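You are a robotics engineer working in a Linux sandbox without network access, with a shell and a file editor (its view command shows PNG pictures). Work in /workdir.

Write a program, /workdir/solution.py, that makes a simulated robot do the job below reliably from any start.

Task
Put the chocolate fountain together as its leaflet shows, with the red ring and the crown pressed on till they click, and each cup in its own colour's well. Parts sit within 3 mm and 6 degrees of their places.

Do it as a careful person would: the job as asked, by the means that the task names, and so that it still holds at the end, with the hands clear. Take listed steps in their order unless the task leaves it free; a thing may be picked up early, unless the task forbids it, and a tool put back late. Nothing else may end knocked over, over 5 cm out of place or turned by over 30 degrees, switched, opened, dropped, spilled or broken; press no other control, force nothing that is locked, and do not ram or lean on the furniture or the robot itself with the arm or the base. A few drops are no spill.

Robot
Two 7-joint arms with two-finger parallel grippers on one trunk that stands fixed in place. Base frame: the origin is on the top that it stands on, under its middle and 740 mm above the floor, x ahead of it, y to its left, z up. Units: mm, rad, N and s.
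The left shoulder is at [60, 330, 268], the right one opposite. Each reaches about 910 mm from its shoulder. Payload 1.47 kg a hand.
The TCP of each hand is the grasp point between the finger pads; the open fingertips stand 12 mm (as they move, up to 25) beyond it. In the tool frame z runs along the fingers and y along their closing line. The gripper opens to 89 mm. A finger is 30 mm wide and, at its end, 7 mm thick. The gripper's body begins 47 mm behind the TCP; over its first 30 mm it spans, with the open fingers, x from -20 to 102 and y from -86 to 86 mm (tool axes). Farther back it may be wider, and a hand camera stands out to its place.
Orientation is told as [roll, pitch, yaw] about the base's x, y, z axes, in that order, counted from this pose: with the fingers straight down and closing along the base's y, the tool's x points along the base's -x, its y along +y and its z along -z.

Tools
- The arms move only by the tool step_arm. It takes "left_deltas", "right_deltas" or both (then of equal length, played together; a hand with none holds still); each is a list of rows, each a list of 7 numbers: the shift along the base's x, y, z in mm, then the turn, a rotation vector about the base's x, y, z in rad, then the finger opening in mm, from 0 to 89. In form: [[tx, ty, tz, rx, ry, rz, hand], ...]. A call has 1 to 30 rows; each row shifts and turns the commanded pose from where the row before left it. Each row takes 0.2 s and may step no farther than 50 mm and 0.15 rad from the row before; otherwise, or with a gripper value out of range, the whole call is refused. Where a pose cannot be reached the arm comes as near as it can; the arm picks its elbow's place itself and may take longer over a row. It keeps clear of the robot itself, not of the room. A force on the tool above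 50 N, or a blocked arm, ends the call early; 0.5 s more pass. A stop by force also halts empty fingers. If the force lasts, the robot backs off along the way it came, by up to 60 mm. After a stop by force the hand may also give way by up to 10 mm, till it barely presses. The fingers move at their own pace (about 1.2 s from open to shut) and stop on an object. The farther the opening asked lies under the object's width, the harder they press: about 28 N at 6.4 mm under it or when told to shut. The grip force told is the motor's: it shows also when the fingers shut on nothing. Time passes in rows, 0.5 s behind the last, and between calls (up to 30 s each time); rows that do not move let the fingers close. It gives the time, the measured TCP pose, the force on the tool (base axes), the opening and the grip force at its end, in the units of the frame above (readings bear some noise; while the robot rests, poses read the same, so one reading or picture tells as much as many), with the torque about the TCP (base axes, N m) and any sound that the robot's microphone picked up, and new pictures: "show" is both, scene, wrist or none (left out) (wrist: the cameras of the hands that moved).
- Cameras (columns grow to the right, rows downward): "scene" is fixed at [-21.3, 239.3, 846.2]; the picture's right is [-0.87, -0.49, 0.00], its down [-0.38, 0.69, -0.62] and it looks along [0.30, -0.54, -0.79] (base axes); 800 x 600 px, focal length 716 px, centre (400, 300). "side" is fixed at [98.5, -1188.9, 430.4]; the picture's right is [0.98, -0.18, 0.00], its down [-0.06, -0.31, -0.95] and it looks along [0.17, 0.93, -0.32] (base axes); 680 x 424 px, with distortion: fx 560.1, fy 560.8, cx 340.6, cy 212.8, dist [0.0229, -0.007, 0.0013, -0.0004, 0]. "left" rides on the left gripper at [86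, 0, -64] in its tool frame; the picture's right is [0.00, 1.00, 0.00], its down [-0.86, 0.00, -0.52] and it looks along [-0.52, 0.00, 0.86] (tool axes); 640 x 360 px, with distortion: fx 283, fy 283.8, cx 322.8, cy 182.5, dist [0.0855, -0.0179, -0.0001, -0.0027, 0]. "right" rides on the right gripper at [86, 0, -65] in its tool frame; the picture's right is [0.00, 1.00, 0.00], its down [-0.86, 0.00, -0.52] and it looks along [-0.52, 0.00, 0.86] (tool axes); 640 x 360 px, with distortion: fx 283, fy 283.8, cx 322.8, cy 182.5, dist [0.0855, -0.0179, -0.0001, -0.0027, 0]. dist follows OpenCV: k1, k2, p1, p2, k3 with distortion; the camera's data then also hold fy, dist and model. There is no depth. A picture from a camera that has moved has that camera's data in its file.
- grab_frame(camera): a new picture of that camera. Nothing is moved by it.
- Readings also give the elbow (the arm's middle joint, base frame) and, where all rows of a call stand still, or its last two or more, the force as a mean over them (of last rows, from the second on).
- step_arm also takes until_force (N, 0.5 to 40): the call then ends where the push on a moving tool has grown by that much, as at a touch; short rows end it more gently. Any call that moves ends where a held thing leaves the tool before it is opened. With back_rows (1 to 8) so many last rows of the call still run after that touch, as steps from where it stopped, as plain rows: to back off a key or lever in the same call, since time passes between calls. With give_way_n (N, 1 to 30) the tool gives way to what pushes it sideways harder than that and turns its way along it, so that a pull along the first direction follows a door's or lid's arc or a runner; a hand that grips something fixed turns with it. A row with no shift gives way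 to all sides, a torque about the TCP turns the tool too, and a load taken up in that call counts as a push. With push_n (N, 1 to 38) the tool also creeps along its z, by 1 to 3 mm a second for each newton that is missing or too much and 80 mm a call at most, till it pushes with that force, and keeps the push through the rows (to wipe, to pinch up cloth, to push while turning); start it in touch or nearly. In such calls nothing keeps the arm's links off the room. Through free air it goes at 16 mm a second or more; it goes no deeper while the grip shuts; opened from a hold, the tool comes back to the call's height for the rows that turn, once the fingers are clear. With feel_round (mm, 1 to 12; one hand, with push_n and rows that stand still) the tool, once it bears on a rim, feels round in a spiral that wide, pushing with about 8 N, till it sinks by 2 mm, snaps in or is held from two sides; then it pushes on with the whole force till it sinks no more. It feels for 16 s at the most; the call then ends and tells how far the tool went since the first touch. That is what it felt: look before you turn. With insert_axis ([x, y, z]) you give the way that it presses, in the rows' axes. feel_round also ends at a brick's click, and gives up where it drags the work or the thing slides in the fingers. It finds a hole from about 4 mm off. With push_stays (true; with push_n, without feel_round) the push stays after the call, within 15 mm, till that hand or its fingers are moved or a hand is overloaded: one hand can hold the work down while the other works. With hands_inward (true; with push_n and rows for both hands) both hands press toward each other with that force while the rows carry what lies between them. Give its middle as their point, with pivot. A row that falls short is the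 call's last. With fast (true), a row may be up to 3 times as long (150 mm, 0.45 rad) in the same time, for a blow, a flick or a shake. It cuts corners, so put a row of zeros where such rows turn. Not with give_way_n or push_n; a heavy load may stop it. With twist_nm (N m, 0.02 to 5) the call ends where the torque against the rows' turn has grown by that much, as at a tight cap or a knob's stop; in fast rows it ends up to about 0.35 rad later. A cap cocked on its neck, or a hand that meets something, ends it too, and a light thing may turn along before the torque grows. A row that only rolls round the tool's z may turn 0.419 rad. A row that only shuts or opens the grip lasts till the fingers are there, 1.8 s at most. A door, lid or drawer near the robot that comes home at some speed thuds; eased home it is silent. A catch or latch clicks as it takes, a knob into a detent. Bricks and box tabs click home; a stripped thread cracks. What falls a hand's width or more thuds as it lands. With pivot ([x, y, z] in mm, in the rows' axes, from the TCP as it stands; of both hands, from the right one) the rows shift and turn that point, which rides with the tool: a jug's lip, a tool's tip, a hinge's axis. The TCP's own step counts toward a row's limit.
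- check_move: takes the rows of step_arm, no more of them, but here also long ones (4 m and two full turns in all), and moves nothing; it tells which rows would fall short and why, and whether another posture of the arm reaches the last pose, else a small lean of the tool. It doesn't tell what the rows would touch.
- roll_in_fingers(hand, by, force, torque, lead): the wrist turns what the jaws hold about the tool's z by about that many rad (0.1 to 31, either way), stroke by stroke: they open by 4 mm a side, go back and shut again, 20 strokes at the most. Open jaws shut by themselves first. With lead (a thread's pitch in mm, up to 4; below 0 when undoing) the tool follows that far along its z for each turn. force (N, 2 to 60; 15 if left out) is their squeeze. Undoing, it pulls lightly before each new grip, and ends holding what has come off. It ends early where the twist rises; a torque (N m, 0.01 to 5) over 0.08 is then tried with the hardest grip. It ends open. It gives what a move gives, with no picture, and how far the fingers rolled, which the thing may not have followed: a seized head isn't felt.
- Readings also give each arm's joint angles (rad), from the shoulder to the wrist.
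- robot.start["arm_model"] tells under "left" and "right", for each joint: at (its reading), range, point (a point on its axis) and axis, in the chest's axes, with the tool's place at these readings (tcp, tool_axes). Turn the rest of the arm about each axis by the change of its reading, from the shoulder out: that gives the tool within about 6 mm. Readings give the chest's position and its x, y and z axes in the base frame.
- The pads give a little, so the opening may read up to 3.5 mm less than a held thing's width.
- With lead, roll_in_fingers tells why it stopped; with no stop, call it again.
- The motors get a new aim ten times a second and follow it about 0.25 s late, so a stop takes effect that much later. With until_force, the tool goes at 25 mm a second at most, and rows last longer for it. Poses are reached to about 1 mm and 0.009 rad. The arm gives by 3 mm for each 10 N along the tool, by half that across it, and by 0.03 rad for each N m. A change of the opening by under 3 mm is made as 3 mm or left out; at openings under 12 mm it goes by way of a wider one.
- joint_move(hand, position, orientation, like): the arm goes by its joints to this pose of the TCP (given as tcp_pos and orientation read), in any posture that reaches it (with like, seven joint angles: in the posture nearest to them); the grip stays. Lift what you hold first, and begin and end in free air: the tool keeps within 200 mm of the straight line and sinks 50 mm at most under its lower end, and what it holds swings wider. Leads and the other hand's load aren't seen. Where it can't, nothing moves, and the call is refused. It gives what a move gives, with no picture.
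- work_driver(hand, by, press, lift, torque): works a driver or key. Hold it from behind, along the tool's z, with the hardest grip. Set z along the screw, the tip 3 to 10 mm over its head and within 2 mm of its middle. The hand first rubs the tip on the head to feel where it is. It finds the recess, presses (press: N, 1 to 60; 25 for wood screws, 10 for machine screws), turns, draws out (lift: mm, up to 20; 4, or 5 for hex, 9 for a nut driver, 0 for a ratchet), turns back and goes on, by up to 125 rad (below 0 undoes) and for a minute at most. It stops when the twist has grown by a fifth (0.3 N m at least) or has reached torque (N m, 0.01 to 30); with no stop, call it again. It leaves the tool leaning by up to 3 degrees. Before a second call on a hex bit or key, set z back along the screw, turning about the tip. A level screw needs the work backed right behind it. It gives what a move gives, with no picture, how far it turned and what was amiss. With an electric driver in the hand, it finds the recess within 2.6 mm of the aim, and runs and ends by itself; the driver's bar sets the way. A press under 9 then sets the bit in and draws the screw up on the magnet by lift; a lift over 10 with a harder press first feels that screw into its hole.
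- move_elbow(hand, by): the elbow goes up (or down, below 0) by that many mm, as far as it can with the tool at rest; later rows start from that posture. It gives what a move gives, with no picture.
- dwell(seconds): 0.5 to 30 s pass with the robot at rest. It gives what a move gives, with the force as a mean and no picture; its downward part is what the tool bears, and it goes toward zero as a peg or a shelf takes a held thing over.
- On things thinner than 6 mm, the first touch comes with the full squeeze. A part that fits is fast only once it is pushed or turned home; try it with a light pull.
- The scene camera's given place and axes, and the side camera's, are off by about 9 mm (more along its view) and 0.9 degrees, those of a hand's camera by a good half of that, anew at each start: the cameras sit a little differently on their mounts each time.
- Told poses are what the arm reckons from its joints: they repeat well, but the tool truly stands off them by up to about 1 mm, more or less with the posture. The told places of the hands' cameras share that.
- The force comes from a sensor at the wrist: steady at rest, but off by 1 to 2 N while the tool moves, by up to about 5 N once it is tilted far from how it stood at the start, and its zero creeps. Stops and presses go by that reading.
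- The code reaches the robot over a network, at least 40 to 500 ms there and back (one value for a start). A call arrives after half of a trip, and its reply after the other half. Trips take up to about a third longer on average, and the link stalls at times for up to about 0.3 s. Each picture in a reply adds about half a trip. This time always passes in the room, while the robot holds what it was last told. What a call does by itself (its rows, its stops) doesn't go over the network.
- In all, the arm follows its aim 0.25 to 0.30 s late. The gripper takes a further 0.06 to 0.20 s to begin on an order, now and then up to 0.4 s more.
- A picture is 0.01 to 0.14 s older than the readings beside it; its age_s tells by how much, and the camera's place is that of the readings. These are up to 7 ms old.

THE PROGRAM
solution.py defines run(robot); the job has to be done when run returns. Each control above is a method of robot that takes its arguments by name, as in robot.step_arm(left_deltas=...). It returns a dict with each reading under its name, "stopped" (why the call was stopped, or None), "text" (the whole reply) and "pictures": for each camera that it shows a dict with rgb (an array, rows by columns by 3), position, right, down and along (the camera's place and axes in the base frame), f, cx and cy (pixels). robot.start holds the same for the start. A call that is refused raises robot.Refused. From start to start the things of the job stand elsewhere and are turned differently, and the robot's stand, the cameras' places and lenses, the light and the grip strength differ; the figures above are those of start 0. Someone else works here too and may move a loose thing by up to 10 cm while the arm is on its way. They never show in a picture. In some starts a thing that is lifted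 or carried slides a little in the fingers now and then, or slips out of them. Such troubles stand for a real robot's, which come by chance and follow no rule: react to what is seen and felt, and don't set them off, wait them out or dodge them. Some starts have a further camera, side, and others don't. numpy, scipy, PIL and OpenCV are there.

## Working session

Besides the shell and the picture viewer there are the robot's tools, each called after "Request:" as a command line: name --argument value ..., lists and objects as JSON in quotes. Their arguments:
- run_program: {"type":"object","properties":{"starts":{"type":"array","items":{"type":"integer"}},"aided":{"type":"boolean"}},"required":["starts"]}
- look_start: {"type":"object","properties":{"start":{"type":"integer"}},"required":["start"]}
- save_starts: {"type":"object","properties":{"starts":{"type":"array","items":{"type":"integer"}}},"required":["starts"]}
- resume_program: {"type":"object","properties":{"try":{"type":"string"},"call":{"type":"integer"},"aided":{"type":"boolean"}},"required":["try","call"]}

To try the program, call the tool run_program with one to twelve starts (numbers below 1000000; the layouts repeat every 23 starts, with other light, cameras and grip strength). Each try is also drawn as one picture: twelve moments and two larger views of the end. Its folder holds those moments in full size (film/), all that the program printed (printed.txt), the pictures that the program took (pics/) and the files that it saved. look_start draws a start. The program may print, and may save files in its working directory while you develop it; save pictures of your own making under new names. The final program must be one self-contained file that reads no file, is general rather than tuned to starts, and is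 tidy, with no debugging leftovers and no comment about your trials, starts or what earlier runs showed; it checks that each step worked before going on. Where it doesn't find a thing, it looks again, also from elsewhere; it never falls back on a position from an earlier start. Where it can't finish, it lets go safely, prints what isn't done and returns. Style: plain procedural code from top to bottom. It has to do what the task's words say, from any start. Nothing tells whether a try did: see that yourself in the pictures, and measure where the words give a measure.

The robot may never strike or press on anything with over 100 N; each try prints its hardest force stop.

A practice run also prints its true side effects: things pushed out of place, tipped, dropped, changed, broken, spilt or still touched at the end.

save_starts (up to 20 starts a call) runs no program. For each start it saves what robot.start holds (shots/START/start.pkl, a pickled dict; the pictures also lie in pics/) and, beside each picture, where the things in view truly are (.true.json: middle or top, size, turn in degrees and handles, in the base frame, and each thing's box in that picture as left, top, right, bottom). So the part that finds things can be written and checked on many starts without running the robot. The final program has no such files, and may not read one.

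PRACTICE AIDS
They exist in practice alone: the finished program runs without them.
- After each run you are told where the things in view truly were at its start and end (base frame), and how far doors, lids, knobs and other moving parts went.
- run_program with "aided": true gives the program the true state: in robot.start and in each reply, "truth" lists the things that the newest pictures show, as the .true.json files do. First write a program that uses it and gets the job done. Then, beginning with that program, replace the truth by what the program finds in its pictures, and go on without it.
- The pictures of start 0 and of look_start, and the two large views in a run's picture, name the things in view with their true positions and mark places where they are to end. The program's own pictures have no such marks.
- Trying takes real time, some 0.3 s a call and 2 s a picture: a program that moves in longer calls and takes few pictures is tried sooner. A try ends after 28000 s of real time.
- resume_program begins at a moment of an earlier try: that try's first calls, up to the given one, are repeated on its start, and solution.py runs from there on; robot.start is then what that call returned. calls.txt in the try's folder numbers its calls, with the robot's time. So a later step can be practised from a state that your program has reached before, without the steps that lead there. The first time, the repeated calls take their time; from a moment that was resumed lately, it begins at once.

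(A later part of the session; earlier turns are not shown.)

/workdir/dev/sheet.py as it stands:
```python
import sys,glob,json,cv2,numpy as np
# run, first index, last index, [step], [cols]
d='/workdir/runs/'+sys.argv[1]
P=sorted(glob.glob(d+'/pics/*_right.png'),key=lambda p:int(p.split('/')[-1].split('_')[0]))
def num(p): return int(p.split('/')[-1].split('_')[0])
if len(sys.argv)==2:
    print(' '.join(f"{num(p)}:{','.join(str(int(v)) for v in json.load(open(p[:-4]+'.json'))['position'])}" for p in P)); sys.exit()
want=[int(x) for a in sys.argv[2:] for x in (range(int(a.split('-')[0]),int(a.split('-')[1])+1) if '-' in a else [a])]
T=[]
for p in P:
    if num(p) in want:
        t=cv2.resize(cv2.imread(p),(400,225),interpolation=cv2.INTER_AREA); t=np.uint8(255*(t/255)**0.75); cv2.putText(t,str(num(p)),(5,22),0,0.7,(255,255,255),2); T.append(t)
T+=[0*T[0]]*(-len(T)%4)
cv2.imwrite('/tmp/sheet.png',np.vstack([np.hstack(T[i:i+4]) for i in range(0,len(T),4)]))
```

Request:
run_program --starts '[209,210,211,212,213,215,216,217,218,219,220,221]'

```text
start 209: the program ran to its end; ended at 947 s after 589 calls; force stops 0; side effects: none; picture: runs/051_start209/film.png
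truly, at the start (base frame, mm): fountain base middle [298.0, -270.0, 44.0], turned -90.0 degrees; fountain bowl middle [186.0, -100.0, 14.0], turned -93.0 degrees; fountain auger middle [287.0, -575.0, 61.0], turned -104.0 degrees; fountain tower middle [461.0, -321.0, 68.0], turned -81.0 degrees; large fountain tier middle [182.0, -438.0, 14.0], turned 9.0 degrees; medium fountain tier middle [448.0, 11.0, 14.0], turned 11.0 degrees; small fountain tier middle [368.0, -103.0, 14.0], turned 101.0 degrees; topping cup middle [478.0, -421.0, 17.0], turned -6.0 degrees; topping cup middle [480.0, -526.0, 17.0], turned -101.0 degrees; topping cup middle [357.0, -390.0, 17.0], turned -89.0 degrees; sealing ring middle [306.0, -9.0, 5.0], turned -81.0 degrees; fountain crown middle [351.0, -460.0, 12.0], turned 7.0 degrees; feeder flower middle [406.0, 112.0, 5.0], turned -39.0 degrees; bee guard middle [462.0, 120.0, 7.0], turned -90.0 degrees; feeder flower middle [405.0, 172.0, 5.0], turned -56.0 degrees; bee guard middle [462.0, 175.0, 7.0], turned -90.0 degrees
truly, at the end (base frame, mm): fountain base middle [298.0, -270.0, 44.0], turned -90.0 degrees; fountain bowl middle [324.0, -270.0, 64.0], turned -123.0 degrees; fountain auger middle [325.0, -270.0, 137.0], turned -29.0 degrees; fountain tower middle [325.0, -271.0, 122.0], turned -61.0 degrees; large fountain tier middle [325.0, -271.0, 108.0], turned 41.0 degrees; medium fountain tier middle [325.0, -271.0, 138.0], turned -9.0 degrees; small fountain tier middle [325.0, -272.0, 166.0], turned 90.0 degrees; topping cup middle [253.0, -209.0, 27.0], turned 4.0 degrees; topping cup middle [231.0, -270.0, 27.0], turned -42.0 degrees; topping cup middle [253.0, -331.0, 27.0], turned -67.0 degrees; sealing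 ring middle [325.0, -270.0, 71.0], turned -133.0 degrees; fountain crown middle [325.0, -271.0, 194.0], turned 52.0 degrees; feeder basin middle [295.0, 350.0, 12.0], turned -90.0 degrees; ant moat middle [400.0, 455.0, 11.0], turned -90.0 degrees; fountain leaflet middle [634.0, -380.0, 133.0], turned -90.0 degrees; feeder flower middle [405.0, 294.0, 5.0], turned -90.0 degrees
truly, parts that move: spinner crank turns from 0 (shut) to 360 (open) degrees: 0 at the start, 0 to 0 on the way, 0 at the end
All parts are seen in their places

start 210: the program ran to its end; ended at 967 s after 633 calls; force stops 0; side effects: none; picture: runs/051_start210/film.png
truly, at the start (base frame, mm): fountain base middle [231.0, -309.0, 44.0], turned -98.0 degrees; fountain bowl middle [182.0, -90.0, 14.0], turned -152.0 degrees; fountain auger middle [352.0, -549.0, 61.0], turned -109.0 degrees; fountain tower middle [232.0, -617.0, 68.0], turned -94.0 degrees; large fountain tier middle [134.0, -503.0, 14.0], turned -65.0 degrees; medium fountain tier middle [345.0, -146.0, 14.0], turned 3.0 degrees; small fountain tier middle [395.0, -260.0, 14.0], turned -92.0 degrees; topping cup middle [420.0, -573.0, 17.0], turned 148.0 degrees; topping cup middle [318.0, -460.0, 17.0], turned -90.0 degrees; topping cup middle [503.0, -140.0, 17.0], turned -81.0 degrees; sealing ring middle [359.0, -6.0, 5.0], turned 81.0 degrees; fountain crown middle [405.0, -381.0, 12.0], turned 51.0 degrees; lid middle [720.0, -20.0, 354.0], turned 170.0 degrees; salad oil bottle middle [720.0, -20.0, 259.0], turned 170.0 degrees; fountain leaflet middle [566.0, -415.0, 133.0], turned -89.0 degrees; bee guard middle [412.0, 70.0, 7.0], turned -90.0 degrees
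truly, at the end (base frame, mm): fountain base middle [271.0, -325.0, 44.0], turned -111.0 degrees; fountain bowl middle [297.0, -335.0, 64.0], turned -152.0 degrees; fountain auger middle [297.0, -335.0, 137.0], turned -53.0 degrees; fountain tower middle [297.0, -335.0, 122.0], turned -34.0 degrees; large fountain tier middle [297.0, -335.0, 108.0], turned -34.0 degrees; medium fountain tier middle [296.0, -335.0, 138.0], turned -37.0 degrees; small fountain tier middle [296.0, -336.0, 166.0], turned -123.0 degrees; topping cup middle [252.0, -252.0, 27.0], turned 167.0 degrees; topping cup middle [209.0, -301.0, 27.0], turned 42.0 degrees; topping cup middle [208.0, -366.0, 27.0], turned 50.0 degrees; sealing ring middle [296.0, -335.0, 71.0], turned 46.0 degrees; fountain crown middle [297.0, -335.0, 194.0], turned 38.0 degrees; fountain leaflet middle [566.0, -415.0, 133.0], turned -89.0 degrees; ant moat middle [350.0, 405.0, 11.0], turned -90.0 degrees; feeder basin middle [245.0, 300.0, 12.0], turned -90.0 degrees; feeder leaflet middle [584.0, 410.0, 133.0], turned -90.0 degrees
All parts are seen in their places

start 211: the program ran to its end; ended at 977 s after 622 calls; force stops 0; side effects: none; picture: runs/051_start211/film.png
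truly, at the start (base frame, mm): fountain base middle [248.0, -320.0, 44.0], turned -90.0 degrees; fountain bowl middle [170.0, -91.0, 14.0], turned -68.0 degrees; fountain auger middle [345.0, -581.0, 61.0], turned -97.0 degrees; fountain tower middle [411.0, -573.0, 68.0], turned -79.0 degrees; large fountain tier middle [69.0, -467.0, 14.0], turned -116.0 degrees; medium fountain tier middle [346.0, -112.0, 14.0], turned -14.0 degrees; small fountain tier middle [400.0, -276.0, 14.0], turned 109.0 degrees; topping cup middle [250.0, -604.0, 17.0], turned 28.0 degrees; topping cup middle [393.0, -392.0, 17.0], turned -44.0 degrees; topping cup middle [199.0, -456.0, 17.0], turned -2.0 degrees; sealing ring middle [364.0, -16.0, 5.0], turned 119.0 degrees; fountain crown middle [448.0, -80.0, 12.0], turned 54.0 degrees; lid middle [720.0, -20.0, 354.0], turned 170.0 degrees; salad oil bottle middle [720.0, -20.0, 259.0], turned 170.0 degrees; spinner crank middle [714.0, -200.0, 288.0], turned to 0.0 degrees (shut 0.0, open 360.0); bee guard middle [412.0, 70.0, 7.0], turned -90.0 degrees
truly, at the end (base frame, mm): fountain base middle [272.0, -337.0, 44.0], turned -111.0 degrees; fountain bowl middle [298.0, -346.0, 64.0], turned -128.0 degrees; fountain auger middle [297.0, -347.0, 137.0], turned -51.0 degrees; fountain tower middle [298.0, -347.0, 122.0], turned -36.0 degrees; large fountain tier middle [298.0, -347.0, 108.0], turned -53.0 degrees; medium fountain tier middle [297.0, -347.0, 138.0], turned -62.0 degrees; small fountain tier middle [298.0, -347.0, 166.0], turned 121.0 degrees; topping cup middle [251.0, -264.0, 27.0], turned 88.0 degrees; topping cup middle [209.0, -313.0, 27.0], turned 107.0 degrees; topping cup middle [209.0, -378.0, 27.0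], turned 17.0 degrees; sealing ring middle [297.0, -347.0, 71.0], turned 43.0 degrees; fountain crown middle [298.0, -347.0, 194.0], turned 13.0 degrees; ant moat middle [350.0, 405.0, 11.0], turned -90.0 degrees; fountain leaflet middle [582.0, -411.0, 133.0], turned -88.0 degrees; feeder basin middle [245.0, 300.0, 12.0], turned -90.0 degrees; feeder leaflet middle [584.0, 410.0, 133.0], turned -90.0 degrees
truly, parts that move: spinner crank turns from 0 (shut) to 360 (open) degrees: 0 at the start, 0 to 0 on the way, 0 at the end
All parts are seen in their places

start 212: the program ran to its end; ended at 1150 s after 724 calls; force stops 0; side effects: none; picture: runs/051_start212/film.png
truly, at the start (base frame, mm): fountain base middle [270.0, -272.0, 44.0], turned -85.0 degrees; fountain bowl middle [243.0, -89.0, 14.0], turned -88.0 degrees; fountain auger middle [336.0, -558.0, 61.0], turned -70.0 degrees; fountain tower middle [350.0, -439.0, 68.0], turned -4.0 degrees; large fountain tier middle [221.0, -505.0, 14.0], turned -133.0 degrees; medium fountain tier middle [538.0, -54.0, 14.0], turned 110.0 degrees; small fountain tier middle [469.0, -181.0, 14.0], turned 158.0 degrees; topping cup middle [447.0, -553.0, 17.0], turned 16.0 degrees; topping cup middle [406.0, -368.0, 17.0], turned 176.0 degrees; topping cup middle [376.0, -105.0, 17.0], turned -6.0 degrees; sealing ring middle [404.0, 41.0, 5.0], turned 30.0 degrees; fountain crown middle [446.0, -304.0, 12.0], turned 0.0 degrees; feeder flower middle [406.0, 112.0, 5.0], turned -39.0 degrees; bee guard middle [462.0, 120.0, 7.0], turned -90.0 degrees; fountain leaflet middle [634.0, -380.0, 133.0], turned -90.0 degrees; feeder flower middle [405.0, 172.0, 5.0], turned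 -56.0 degrees
truly, at the end (base frame, mm): fountain base middle [270.0, -272.0, 44.0], turned -85.0 degrees; fountain bowl middle [298.0, -269.0, 64.0], turned -99.0 degrees; fountain auger middle [297.0, -269.0, 137.0], turned -25.0 degrees; fountain tower middle [298.0, -270.0, 122.0], turned 5.0 degrees; large fountain tier middle [297.0, -270.0, 108.0], turned -83.0 degrees; medium fountain tier middle [298.0, -270.0, 138.0], turned 110.0 degrees; small fountain tier middle [298.0, -270.0, 166.0], turned 157.0 degrees; topping cup middle [221.0, -215.0, 27.0], turned 98.0 degrees; topping cup middle [203.0, -277.0, 27.0], turned -63.0 degrees; topping cup middle [231.0, -335.0, 27.0], turned -52.0 degrees; sealing ring middle [297.0, -269.0, 71.0], turned 36.0 degrees; fountain crown middle [298.0, -270.0, 194.0], turned -24.0 degrees; feeder basin middle [295.0, 350.0, 12.0], turned -90.0 degrees; ant moat middle [400.0, 455.0, 11.0], turned -90.0 degrees; feeder flower middle [405.0, 294.0, 5.0], turned -90.0 degrees; bee guard middle [462.0, 285.0, 7.0], turned -90.0 degrees
truly, parts that move: spinner crank turns from 0 (shut) to 360 (open) degrees: 0 at the start, 0 to 0 on the way, 0 at the end
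The ring was not taken; trying again
The crown left the fingers
All parts are seen in their places

start 213: the program ran to its end; ended at 994 s after 630 calls; force stops 0; side effects: none; picture: runs/051_start213/film.png
truly, at the start (base frame, mm): fountain base middle [314.0, -271.0, 44.0], turned -93.0 degrees; fountain bowl middle [167.0, -5.0, 14.0], turned -16.0 degrees; fountain auger middle [364.0, -569.0, 61.0], turned -93.0 degrees; fountain tower middle [459.0, -522.0, 68.0], turned 6.0 degrees; large fountain tier middle [151.0, -495.0, 14.0], turned -135.0 degrees; medium fountain tier middle [410.0, -120.0, 14.0], turned -90.0 degrees; small fountain tier middle [480.0, -218.0, 14.0], turned -91.0 degrees; topping cup middle [468.0, -297.0, 17.0], turned -136.0 degrees; topping cup middle [304.0, -470.0, 17.0], turned 105.0 degrees; topping cup middle [400.0, -404.0, 17.0], turned 162.0 degrees; sealing ring middle [549.0, -92.0, 5.0], turned 27.0 degrees; fountain crown middle [303.0, -110.0, 12.0], turned 171.0 degrees; spinner crank middle [764.0, -150.0, 288.0], turned to 0.0 degrees (shut 0.0, open 360.0); bee guard middle [462.0, 120.0, 7.0], turned -90.0 degrees; salad oil bottle middle [770.0, 30.0, 259.0], turned 170.0 degrees; feeder flower middle [406.0, 112.0, 5.0], turned -39.0 degrees
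truly, at the end (base frame, mm): fountain base middle [314.0, -271.0, 44.0], turned -93.0 degrees; fountain bowl middle [341.0, -273.0, 64.0], turned -76.0 degrees; fountain auger middle [341.0, -273.0, 137.0], turned -37.0 degrees; fountain tower middle [341.0, -273.0, 122.0], turned 66.0 degrees; large fountain tier middle [341.0, -273.0, 108.0], turned -95.0 degrees; medium fountain tier middle [341.0, -273.0, 138.0], turned -90.0 degrees; small fountain tier middle [341.0, -273.0, 166.0], turned -126.0 degrees; topping cup middle [273.0, -209.0, 27.0], turned -87.0 degrees; topping cup middle [247.0, -268.0, 27.0], turned -156.0 degrees; topping cup middle [266.0, -329.0, 27.0], turned -177.0 degrees; sealing ring middle [341.0, -273.0, 71.0], turned 37.0 degrees; fountain crown middle [341.0, -273.0, 194.0], turned 168.0 degrees; feeder basin middle [295.0, 350.0, 12.0], turned -90.0 degrees; ant moat middle [400.0, 455.0, 11.0], turned -90.0 degrees; fountain leaflet middle [634.0, -380.0, 133.0], turned -90.0 degrees; feeder flower middle [405.0, 294.0, 5.0], turned -90.0 degrees
truly, parts that move: spinner crank turns from 0 (shut) to 360 (open) degrees: 0 at the start, 0 to 0 on the way, 0 at the end
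The teal cup was not taken; trying again
All parts are seen in their places

start 215: the program ran to its end; ended at 1040 s after 679 calls; force stops 0; side effects: none; picture: runs/051_start215/film.png
truly, at the start (base frame, mm): fountain base middle [235.0, -316.0, 44.0], turned -92.0 degrees; fountain bowl middle [191.0, -45.0, 14.0], turned -177.0 degrees; fountain auger middle [395.0, -586.0, 61.0], turned -97.0 degrees; fountain tower middle [317.0, -531.0, 68.0], turned -5.0 degrees; large fountain tier middle [64.0, -532.0, 14.0], turned -169.0 degrees; medium fountain tier middle [366.0, -158.0, 14.0], turned -73.0 degrees; small fountain tier middle [416.0, -273.0, 14.0], turned -92.0 degrees; topping cup middle [201.0, -528.0, 17.0], turned -35.0 degrees; topping cup middle [420.0, -509.0, 17.0], turned 52.0 degrees; topping cup middle [318.0, -458.0, 17.0], turned -84.0 degrees; sealing ring middle [231.0, -170.0, 5.0], turned -175.0 degrees; fountain crown middle [373.0, -360.0, 12.0], turned -99.0 degrees; lid middle [720.0, -20.0, 354.0], turned 170.0 degrees; salad oil bottle middle [720.0, -20.0, 259.0], turned 170.0 degrees; spinner crank middle [714.0, -200.0, 288.0], turned to 0.0 degrees (shut 0.0, open 360.0); bee guard middle [412.0, 70.0, 7.0], turned -90.0 degrees
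truly, at the end (base frame, mm): fountain base middle [263.0, -294.0, 44.0], turned -70.0 degrees; fountain bowl middle [289.0, -284.0, 64.0], turned 174.0 degrees; fountain auger middle [288.0, -285.0, 137.0], turned -70.0 degrees; fountain tower middle [289.0, -284.0, 122.0], turned 45.0 degrees; large fountain tier middle [289.0, -285.0, 108.0], turned -121.0 degrees; medium fountain tier middle [288.0, -285.0, 138.0], turned -72.0 degrees; small fountain tier middle [289.0, -284.0, 166.0], turned -63.0 degrees; topping cup middle [200.0, -253.0, 27.0], turned 125.0 degrees; topping cup middle [200.0, -318.0, 27.0], turned 113.0 degrees; topping cup middle [242.0, -366.0, 27.0], turned -54.0 degrees; sealing ring middle [288.0, -284.0, 71.0], turned 134.0 degrees; fountain crown middle [289.0, -284.0, 194.0], turned -70.0 degrees; feeder basin middle [245.0, 300.0, 12.0], turned -90.0 degrees; feeder leaflet middle [584.0, 410.0, 133.0], turned -90.0 degrees; fountain leaflet middle [584.0, -430.0, 133.0], turned -90.0 degrees; feeder flower middle [355.0, 244.0, 5.0], turned -90.0 degrees
truly, parts that move: spinner crank turns from 0 (shut) to 360 (open) degrees: 0 at the start, 0 to 0 on the way, 0 at the end
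The large tier was not taken; trying again
All parts are seen in their places

start 216: the program ran to its end; ended at 983 s after 554 calls; force stops 0; side effects: none; picture: runs/051_start216/film.png
truly, at the start (base frame, mm): fountain base middle [317.0, -288.0, 44.0], turned -90.0 degrees; fountain bowl middle [271.0, -99.0, 14.0], turned -86.0 degrees; fountain auger middle [295.0, -427.0, 61.0], turned -122.0 degrees; fountain tower middle [396.0, -478.0, 68.0], turned 4.0 degrees; large fountain tier middle [178.0, -510.0, 14.0], turned -163.0 degrees; medium fountain tier middle [472.0, -119.0, 14.0], turned -89.0 degrees; small fountain tier middle [468.0, -238.0, 14.0], turned -92.0 degrees; topping cup middle [394.0, -552.0, 17.0], turned 13.0 degrees; topping cup middle [471.0, -464.0, 17.0], turned 143.0 degrees; topping cup middle [165.0, -260.0, 17.0], turned -139.0 degrees; sealing ring middle [473.0, -1.0, 5.0], turned 31.0 degrees; fountain crown middle [477.0, -362.0, 12.0], turned -93.0 degrees; bee guard middle [462.0, 120.0, 7.0], turned -90.0 degrees; feeder flower middle [406.0, 112.0, 5.0], turned -39.0 degrees; spinner crank middle [764.0, -150.0, 288.0], turned to 0.0 degrees (shut 0.0, open 360.0); salad oil bottle middle [770.0, 30.0, 259.0], turned 170.0 degrees
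truly, at the end (base frame, mm): fountain base middle [317.0, -288.0, 44.0], turned -90.0 degrees; fountain bowl middle [345.0, -288.0, 64.0], turned -136.0 degrees; fountain auger middle [345.0, -288.0, 137.0], turned -89.0 degrees; fountain tower middle [345.0, -288.0, 122.0], turned 34.0 degrees; large fountain tier middle [345.0, -289.0, 108.0], turned -134.0 degrees; medium fountain tier middle [345.0, -288.0, 138.0], turned -69.0 degrees; small fountain tier middle [345.0, -288.0, 166.0], turned -81.0 degrees; topping cup middle [272.0, -227.0, 27.0], turned 43.0 degrees; topping cup middle [250.0, -288.0, 27.0], turned -177.0 degrees; topping cup middle [273.0, -348.0, 27.0], turned 71.0 degrees; sealing ring middle [344.0, -288.0, 71.0], turned 31.0 degrees; fountain crown middle [345.0, -288.0, 194.0], turned -64.0 degrees; feeder basin middle [295.0, 350.0, 12.0], turned -90.0 degrees; fountain leaflet middle [628.0, -374.0, 133.0], turned -90.0 degrees; ant moat middle [400.0, 455.0, 11.0], turned -90.0 degrees; feeder flower middle [405.0, 294.0, 5.0], turned -90.0 degrees
truly, parts that move: spinner crank turns from 0 (shut) to 360 (open) degrees: 0 at the start, 0 to 0 on the way, 0 at the end
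All parts are seen in their places

start 217: the program ran to its end; ended at 983 s after 663 calls; force stops 0; side effects: none; picture: runs/051_start217/film.png
truly, at the start (base frame, mm): fountain base middle [223.0, -287.0, 44.0], turned -87.0 degrees; fountain bowl middle [235.0, -91.0, 14.0], turned 87.0 degrees; fountain auger middle [310.0, -528.0, 61.0], turned -82.0 degrees; fountain tower middle [391.0, -549.0, 68.0], turned -168.0 degrees; large fountain tier middle [189.0, -558.0, 14.0], turned 134.0 degrees; medium fountain tier middle [364.0, -115.0, 14.0], turned -89.0 degrees; small fountain tier middle [409.0, -253.0, 14.0], turned 90.0 degrees; topping cup middle [82.0, -422.0, 17.0], turned 8.0 degrees; topping cup middle [412.0, -472.0, 17.0], turned 63.0 degrees; topping cup middle [265.0, -414.0, 17.0], turned -85.0 degrees; sealing ring middle [511.0, -124.0, 5.0], turned -115.0 degrees; fountain crown middle [400.0, -372.0, 12.0], turned -158.0 degrees; salad oil bottle middle [720.0, -20.0, 259.0], turned 170.0 degrees; lid middle [720.0, -20.0, 354.0], turned 170.0 degrees; bee guard middle [412.0, 70.0, 7.0], turned -90.0 degrees; spinner crank middle [714.0, -200.0, 288.0], turned to 0.0 degrees (shut 0.0, open 360.0)
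truly, at the end (base frame, mm): fountain base middle [265.0, -292.0, 44.0], turned -103.0 degrees; fountain bowl middle [292.0, -298.0, 64.0], turned 47.0 degrees; fountain auger middle [291.0, -298.0, 137.0], turned -43.0 degrees; fountain tower middle [292.0, -297.0, 122.0], turned -119.0 degrees; large fountain tier middle [291.0, -297.0, 108.0], turned -166.0 degrees; medium fountain tier middle [291.0, -298.0, 138.0], turned -100.0 degrees; small fountain tier middle [292.0, -298.0, 166.0], turned 100.0 degrees; topping cup middle [235.0, -223.0, 27.0], turned -171.0 degrees; topping cup middle [200.0, -277.0, 27.0], turned 72.0 degrees; topping cup middle [209.0, -341.0, 27.0], turned -66.0 degrees; sealing ring middle [291.0, -298.0, 71.0], turned -126.0 degrees; fountain crown middle [292.0, -297.0, 194.0], turned -134.0 degrees; ant moat middle [350.0, 405.0, 11.0], turned -90.0 degrees; feeder basin middle [245.0, 300.0, 12.0], turned -90.0 degrees; fountain leaflet middle [584.0, -430.0, 133.0], turned -90.0 degrees; feeder leaflet middle [584.0, 410.0, 133.0], turned -90.0 degrees
truly, parts that move: spinner crank turns from 0 (shut) to 360 (open) degrees: 0 at the start, 0 to 0 on the way, 0 at the end
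The yellow cup was not taken; trying again
All parts are seen in their places

start 218: the program ran to its end; ended at 1363 s after 708 calls; force stops 0; side effects: none; picture: runs/051_start218/film.png
truly, at the start (base frame, mm): fountain base middle [245.0, -400.0, 44.0], turned -85.0 degrees; fountain bowl middle [98.0, -183.0, 14.0], turned 75.0 degrees; fountain auger middle [339.0, -669.0, 61.0], turned -67.0 degrees; fountain tower middle [114.0, -641.0, 68.0], turned -180.0 degrees; large fountain tier middle [7.0, -520.0, 14.0], turned -89.0 degrees; medium fountain tier middle [266.0, -223.0, 14.0], turned -99.0 degrees; small fountain tier middle [452.0, -161.0, 14.0], turned 62.0 degrees; topping cup middle [387.0, -411.0, 17.0], turned 66.0 degrees; topping cup middle [364.0, -597.0, 17.0], turned -10.0 degrees; topping cup middle [387.0, -506.0, 17.0], turned 91.0 degrees; sealing ring middle [276.0, -98.0, 5.0], turned 135.0 degrees; fountain crown middle [257.0, -575.0, 12.0], turned -28.0 degrees; salad oil bottle middle [670.0, -70.0, 259.0], turned 170.0 degrees; lid middle [670.0, -70.0, 354.0], turned 170.0 degrees; lettuce leaf middle [720.0, 35.0, 172.0], turned 5.0 degrees; spinner crank middle [664.0, -250.0, 288.0], turned to 0.0 degrees (shut 0.0, open 360.0)
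truly, at the end (base frame, mm): fountain base middle [246.0, -455.0, 44.0], turned -81.0 degrees; fountain bowl middle [273.0, -451.0, 64.0], turned -4.0 degrees; fountain auger middle [272.0, -451.0, 137.0], turned -22.0 degrees; fountain tower middle [273.0, -451.0, 122.0], turned -149.0 degrees; large fountain tier middle [273.0, -451.0, 108.0], turned -19.0 degrees; medium fountain tier middle [273.0, -450.0, 138.0], turned -137.0 degrees; small fountain tier middle [273.0, -450.0, 166.0], turned -17.0 degrees; topping cup middle [192.0, -402.0, 27.0], turned -161.0 degrees; topping cup middle [180.0, -466.0, 27.0], turned -21.0 degrees; topping cup middle [211.0, -521.0, 27.0], turned 82.0 degrees; sealing ring middle [273.0, -451.0, 71.0], turned 91.0 degrees; fountain crown middle [273.0, -451.0, 194.0], turned 7.0 degrees; fountain leaflet middle [534.0, -480.0, 133.0], turned -90.0 degrees; ant moat middle [300.0, 355.0, 11.0], turned -90.0 degrees; feeder leaflet middle [534.0, 360.0, 133.0], turned -90.0 degrees; feeder basin middle [195.0, 250.0, 12.0], turned -90.0 degrees
truly, parts that move: spinner crank turns from 0 (shut) to 360 (open) degrees: 0 at the start, 0 to 0 on the way, 0 at the end
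All parts are seen in their places

start 219: the program ran to its end; ended at 1074 s after 618 calls; force stops 0; side effects: none; picture: runs/051_start219/film.png
truly, at the start (base frame, mm): fountain base middle [240.0, -328.0, 44.0], turned -84.0 degrees; fountain bowl middle [174.0, -132.0, 14.0], turned 7.0 degrees; fountain auger middle [314.0, -622.0, 61.0], turned -76.0 degrees; fountain tower middle [411.0, -496.0, 68.0], turned 28.0 degrees; large fountain tier middle [164.0, -494.0, 14.0], turned -84.0 degrees; medium fountain tier middle [458.0, -125.0, 14.0], turned 161.0 degrees; small fountain tier middle [422.0, -264.0, 14.0], turned -79.0 degrees; topping cup middle [400.0, -580.0, 17.0], turned 92.0 degrees; topping cup middle [342.0, -179.0, 17.0], turned 131.0 degrees; topping cup middle [274.0, -486.0, 17.0], turned -133.0 degrees; sealing ring middle [326.0, -8.0, 5.0], turned -122.0 degrees; fountain crown middle [422.0, -407.0, 12.0], turned 169.0 degrees; lid middle [720.0, -20.0, 354.0], turned 170.0 degrees; salad oil bottle middle [720.0, -20.0, 259.0], turned 170.0 degrees; spinner crank middle [714.0, -200.0, 288.0], turned to 0.0 degrees (shut 0.0, open 360.0); bee guard middle [412.0, 70.0, 7.0], turned -90.0 degrees
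truly, at the end (base frame, mm): fountain base middle [281.0, -339.0, 44.0], turned -82.0 degrees; fountain bowl middle [308.0, -335.0, 64.0], turned -13.0 degrees; fountain auger middle [307.0, -335.0, 137.0], turned -22.0 degrees; fountain tower middle [308.0, -335.0, 122.0], turned 55.0 degrees; large fountain tier middle [309.0, -335.0, 108.0], turned -56.0 degrees; medium fountain tier middle [308.0, -335.0, 138.0], turned 117.0 degrees; small fountain tier middle [308.0, -334.0, 166.0], turned -100.0 degrees; topping cup middle [227.0, -286.0, 27.0], turned 137.0 degrees; topping cup middle [214.0, -349.0, 27.0], turned 52.0 degrees; topping cup middle [246.0, -406.0, 27.0], turned -103.0 degrees; sealing ring middle [308.0, -335.0, 71.0], turned -110.0 degrees; fountain crown middle [308.0, -335.0, 194.0], turned -156.0 degrees; ant moat middle [350.0, 405.0, 11.0], turned -90.0 degrees; fountain leaflet middle [584.0, -430.0, 133.0], turned -90.0 degrees; feeder basin middle [245.0, 300.0, 12.0], turned -90.0 degrees; feeder leaflet middle [584.0, 410.0, 133.0], turned -90.0 degrees
truly, parts that move: spinner crank turns from 0 (shut) to 360 (open) degrees: 0 at the start, 0 to 0 on the way, 0 at the end
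All parts are seen in their places

start 220: the program ran to its end; ended at 992 s after 625 calls; force stops 0; side effects: none; picture: runs/051_start220/film.png
truly, at the start (base frame, mm): fountain base middle [226.0, -325.0, 44.0], turned -91.0 degrees; fountain bowl middle [209.0, -128.0, 14.0], turned -174.0 degrees; fountain auger middle [365.0, -616.0, 61.0], turned -114.0 degrees; fountain tower middle [335.0, -524.0, 68.0], turned 26.0 degrees; large fountain tier middle [142.0, -536.0, 14.0], turned 162.0 degrees; medium fountain tier middle [356.0, -133.0, 14.0], turned 15.0 degrees; small fountain tier middle [407.0, -334.0, 14.0], turned -125.0 degrees; topping cup middle [270.0, -618.0, 17.0], turned -78.0 degrees; topping cup middle [365.0, -434.0, 17.0], turned 7.0 degrees; topping cup middle [255.0, -535.0, 17.0], turned 21.0 degrees; sealing ring middle [349.0, -20.0, 5.0], turned -119.0 degrees; fountain crown middle [526.0, -149.0, 12.0], turned -104.0 degrees; bee guard middle [412.0, 70.0, 7.0], turned -90.0 degrees; feeder flower middle [356.0, 62.0, 5.0], turned -39.0 degrees; bee guard middle [412.0, 125.0, 7.0], turned -90.0 degrees; feeder flower middle [355.0, 122.0, 5.0], turned -56.0 degrees
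truly, at the end (base frame, mm): fountain base middle [265.0, -315.0, 44.0], turned -66.0 degrees; fountain bowl middle [290.0, -304.0, 64.0], turned 127.0 degrees; fountain auger middle [290.0, -304.0, 137.0], turned -67.0 degrees; fountain tower middle [289.0, -304.0, 122.0], turned 56.0 degrees; large fountain tier middle [289.0, -304.0, 108.0], turned -146.0 degrees; medium fountain tier middle [289.0, -304.0, 138.0], turned 4.0 degrees; small fountain tier middle [289.0, -304.0, 166.0], turned -105.0 degrees; topping cup middle [199.0, -278.0, 27.0], turned 13.0 degrees; topping cup middle [204.0, -342.0, 27.0], turned 46.0 degrees; topping cup middle [248.0, -388.0, 27.0], turned 71.0 degrees; sealing ring middle [290.0, -304.0, 71.0], turned -109.0 degrees; fountain crown middle [289.0, -304.0, 194.0], turned -124.0 degrees; ant moat middle [350.0, 405.0, 11.0], turned -90.0 degrees; fountain leaflet middle [577.0, -418.0, 133.0], turned -91.0 degrees; feeder basin middle [245.0, 300.0, 12.0], turned -90.0 degrees; feeder leaflet middle [584.0, 410.0, 133.0], turned -90.0 degrees
truly, parts that move: spinner crank turns from 0 (shut) to 360 (open) degrees: 0 at the start, 0 to 0 on the way, 0 at the end
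The crown was not taken; trying again
All parts are seen in their places

start 221: the program ran to its end; ended at 835 s after 558 calls; force stops 0; side effects: none; picture: runs/051_start221/film.png
truly, at the start (base frame, mm): fountain base middle [303.0, -131.0, 44.0], turned -93.0 degrees; fountain bowl middle [184.0, 86.0, 14.0], turned -58.0 degrees; fountain auger middle [369.0, -445.0, 61.0], turned -93.0 degrees; fountain tower middle [458.0, -273.0, 68.0], turned 1.0 degrees; large fountain tier middle [260.0, -377.0, 14.0], turned 56.0 degrees; medium fountain tier middle [433.0, 49.0, 14.0], turned -8.0 degrees; small fountain tier middle [461.0, -86.0, 14.0], turned -117.0 degrees; topping cup middle [477.0, -405.0, 17.0], turned -16.0 degrees; topping cup middle [377.0, -313.0, 17.0], turned 132.0 degrees; topping cup middle [98.0, -143.0, 17.0], turned 53.0 degrees; sealing ring middle [517.0, 152.0, 5.0], turned -40.0 degrees; fountain crown middle [469.0, -187.0, 12.0], turned 92.0 degrees; spinner crank middle [764.0, -50.0, 288.0], turned to 0.0 degrees (shut 0.0, open 360.0); salad oil bottle middle [770.0, 130.0, 259.0], turned 170.0 degrees; bee guard middle [462.0, 220.0, 7.0], turned -90.0 degrees; feeder flower middle [406.0, 212.0, 5.0], turned -39.0 degrees
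truly, at the end (base frame, mm): fountain base middle [303.0, -131.0, 44.0], turned -93.0 degrees; fountain bowl middle [329.0, -132.0, 64.0], turned -96.0 degrees; fountain auger middle [329.0, -132.0, 137.0], turned -33.0 degrees; fountain tower middle [329.0, -132.0, 122.0], turned 60.0 degrees; large fountain tier middle [330.0, -132.0, 108.0], turned 124.0 degrees; medium fountain tier middle [329.0, -132.0, 138.0], turned -18.0 degrees; small fountain tier middle [329.0, -133.0, 166.0], turned -127.0 degrees; topping cup middle [261.0, -69.0, 27.0], turned 25.0 degrees; topping cup middle [236.0, -128.0, 27.0], turned -158.0 degrees; topping cup middle [255.0, -189.0, 27.0], turned -7.0 degrees; sealing ring middle [330.0, -132.0, 71.0], turned -59.0 degrees; fountain crown middle [329.0, -132.0, 194.0], turned 132.0 degrees; feeder basin middle [295.0, 450.0, 12.0], turned -90.0 degrees; feeder flower middle [405.0, 394.0, 5.0], turned -90.0 degrees; perch ring middle [280.0, 280.0, 12.0], turned -90.0 degrees; feeder flower middle [405.0, 333.0, 5.0], turned -73.0 degrees
truly, parts that move: spinner crank turns from 0 (shut) to 360 (open) degrees: 0 at the start, 0 to 0 on the way, 0 at the end
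All parts are seen in their places
```

```bash
cd /workdir; cmp solution.py dev/final_v13.py && cmp solution.py runs/051_start221/solution.py && echo "solution.py is the file that was run"; python3 dev/ends.py 051; python3 dev/sheet.py 051_start218 | cut -c1-1500
```

```text
solution.py is the file that was run
0:-17,-731,363 5:220,-620,400 8:381,-620,399 10:300,-541,400 13:300,-301,399 16:380,-460,400 20:221,99,399 22:300,179,399 25:380,99,399 27:300,-60,400 31:221,-460,399 38:380,-140,399 40:220,-221,400 47:229,-473,237 50:359,-398,236 52:229,-323,236 60:230,-323,244 66:230,-322,164 72:198,-600,399 74:358,-600,400 76:278,-520,400 79:278,-280,400 81:359,-441,400 85:198,119,400 87:278,200,400 90:358,120,400 92:278,-40,399 96:199,-440,400 102:358,-120,400 104:198,-200,399 110:187,-538,237 113:328,-487,237 115:213,-391,236 122:187,-406,244 127:188,-405,164 132:188,-406,144 141:218,-518,237 143:360,-451,236 146:244,-370,236 153:154,-250,194 156:155,-250,114 160:155,-250,94 170:208,-508,221 172:207,-508,193 183:207,-507,224 193:202,-58,190 199:203,-56,108 208:202,-56,89 220:259,-367,216 223:260,-367,189 247:258,-366,231 255:274,-724,262 259:274,-726,165 262:274,-726,145 271:275,-538,272 274:274,-538,244 328:275,-538,315 332:158,-717,276 334:159,-717,196 340:157,-717,177 353:349,-495,414 357:349,-493,386 376:347,-494,309 384:-46,-454,203 388:-46,-455,124 392:-46,-454,103 402:192,-480,342 406:192,-480,313 415:193,-481,299 423:237,-306,204 429:237,-306,124 434:237,-306,104 441:198,-494,343 443:198,-495,315 456:196,-494,307 467:539,-162,205 471:539,-162,126 478:539,-162,105 486:290,-536,343 490:288,-536,314 505:287,-536,336 509:301,-651,194 514:301,-652,114 518:301,-652,94 528:354,-481,330 533:354,-479,303 554:353,-480,353 560:357,-436,325 590:385,-403,248 594:386,-404,168 599:386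,-403,148 
```

View /tmp/ends.png

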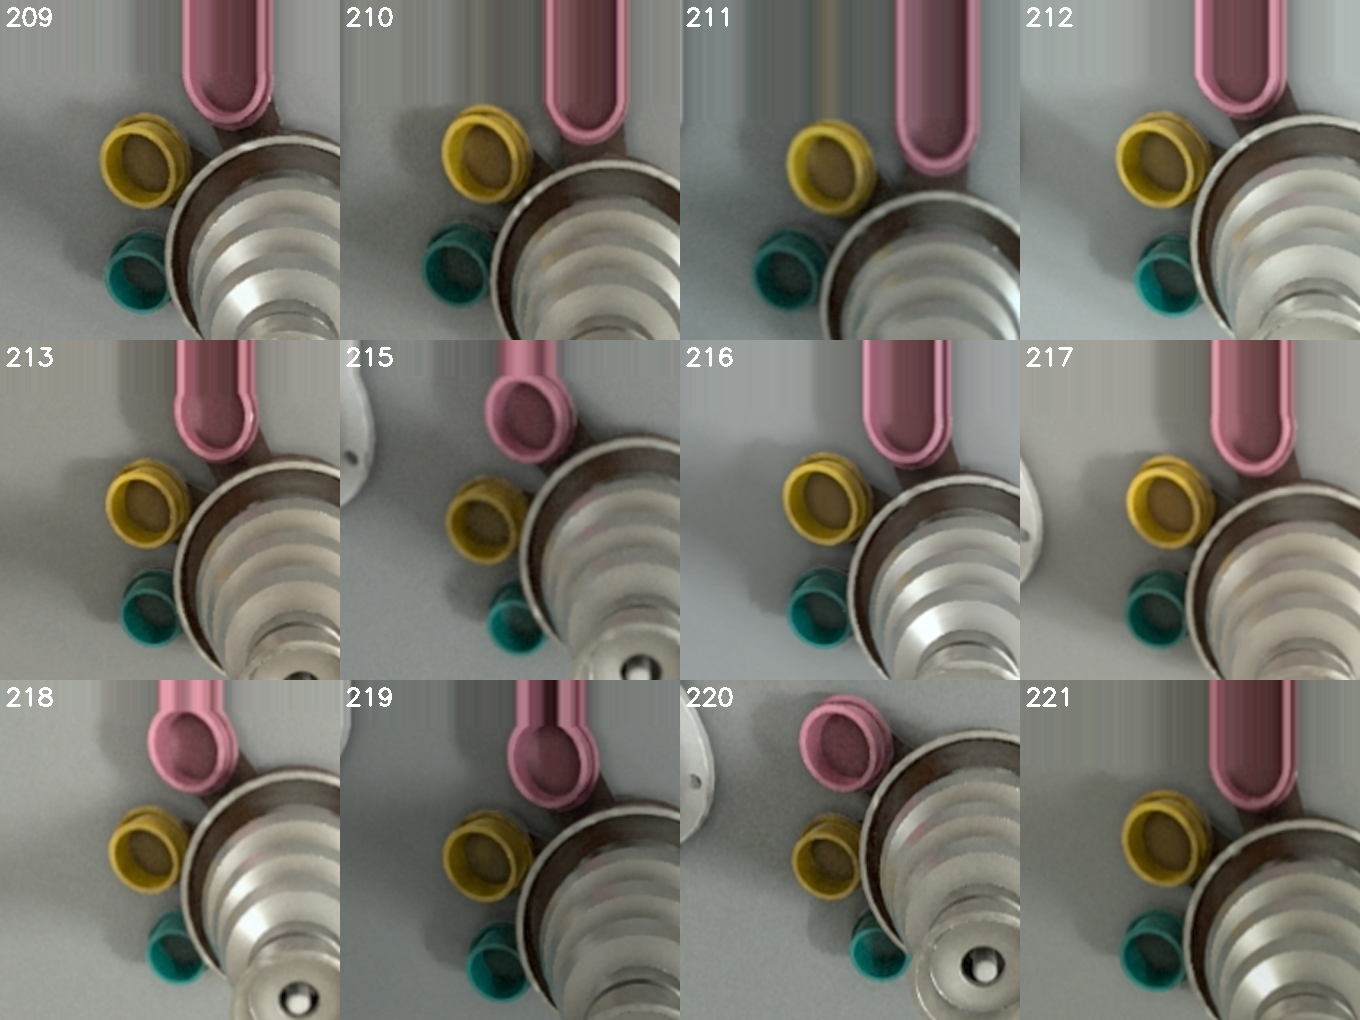

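View /workdir/runs/051_start218/film.png

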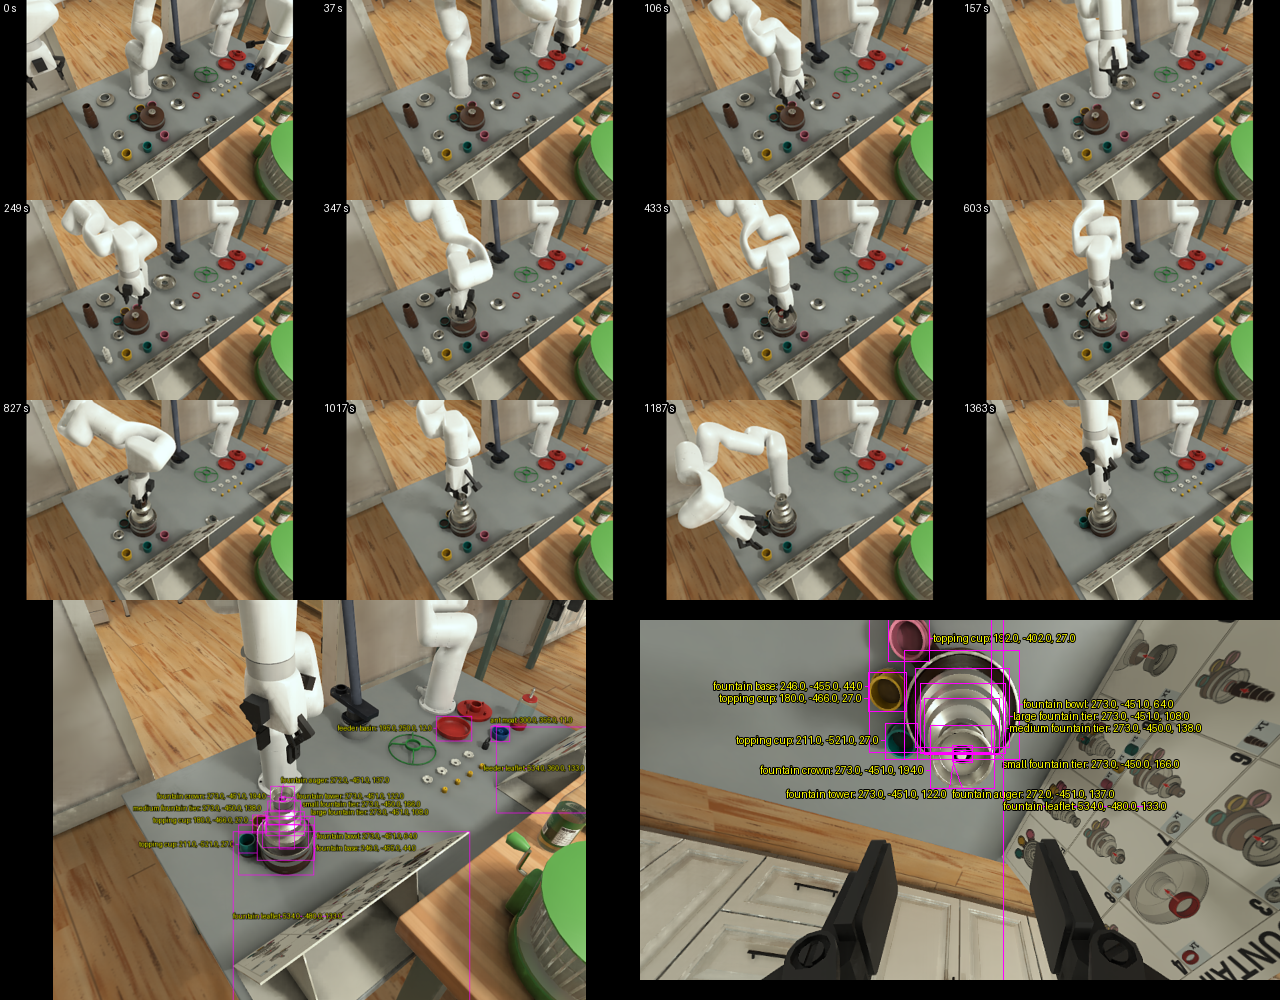

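```bash
cd /workdir && sed -n 58,72p runs/051_start218/calls.txt | cut -c1-230; python3 dev/sheet.py 051_start218 52 60 66 115 122 127 132 146; grep -n -i "start [0-9]\|trial\|debug\|DEV\|open(\|pickle\|truth" solution.py | head
```

```text
58 145.6 s step_arm
59 147.7 s joint_move
60 148.8 s step_arm
61 151.2 s joint_move
62 152.4 s step_arm
63 156.1 s joint_move
64 157.2 s step_arm
65 159.6 s joint_move
66 161.5 s joint_move
67 162.7 s step_arm
68 164.4 s joint_move
69 165.6 s step_arm
70 167.5 s joint_move
71 168.6 s step_arm
72 170.8 s joint_move
311:        trial = [start, *np.clip(vias, JOINT_LOW, JOINT_HIGH), goal]
312:        trial_slack = route_clearance(trial, cylinders, load)
313:        if trial_slack > slack:
314:            route, slack = trial, trial_slack
```

View /tmp/sheet.png

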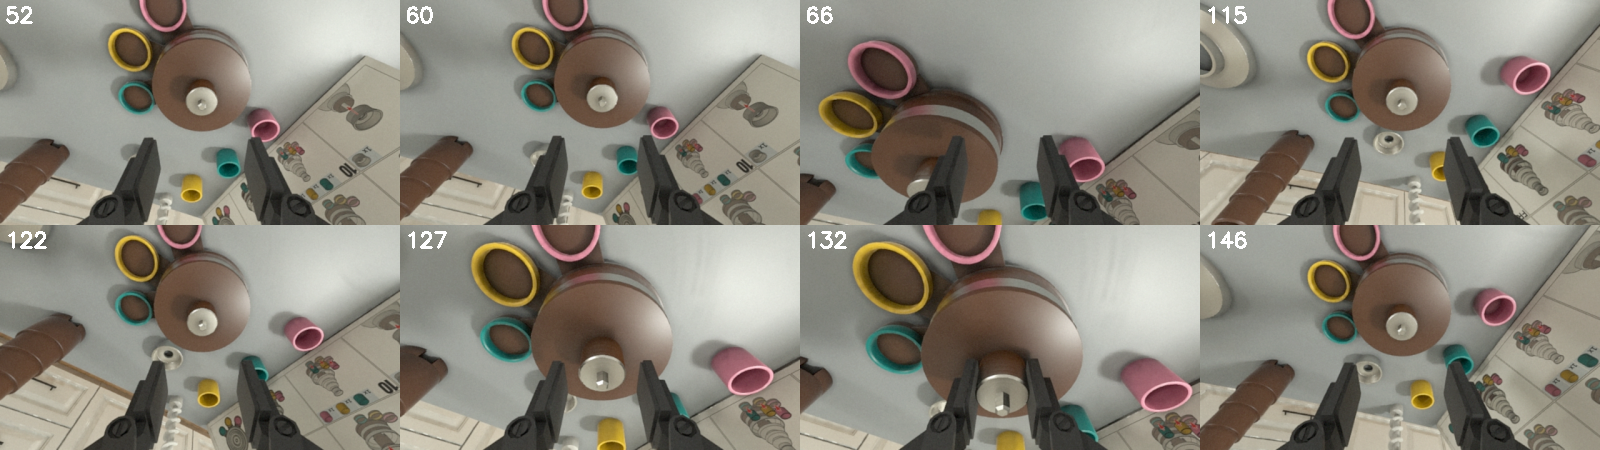

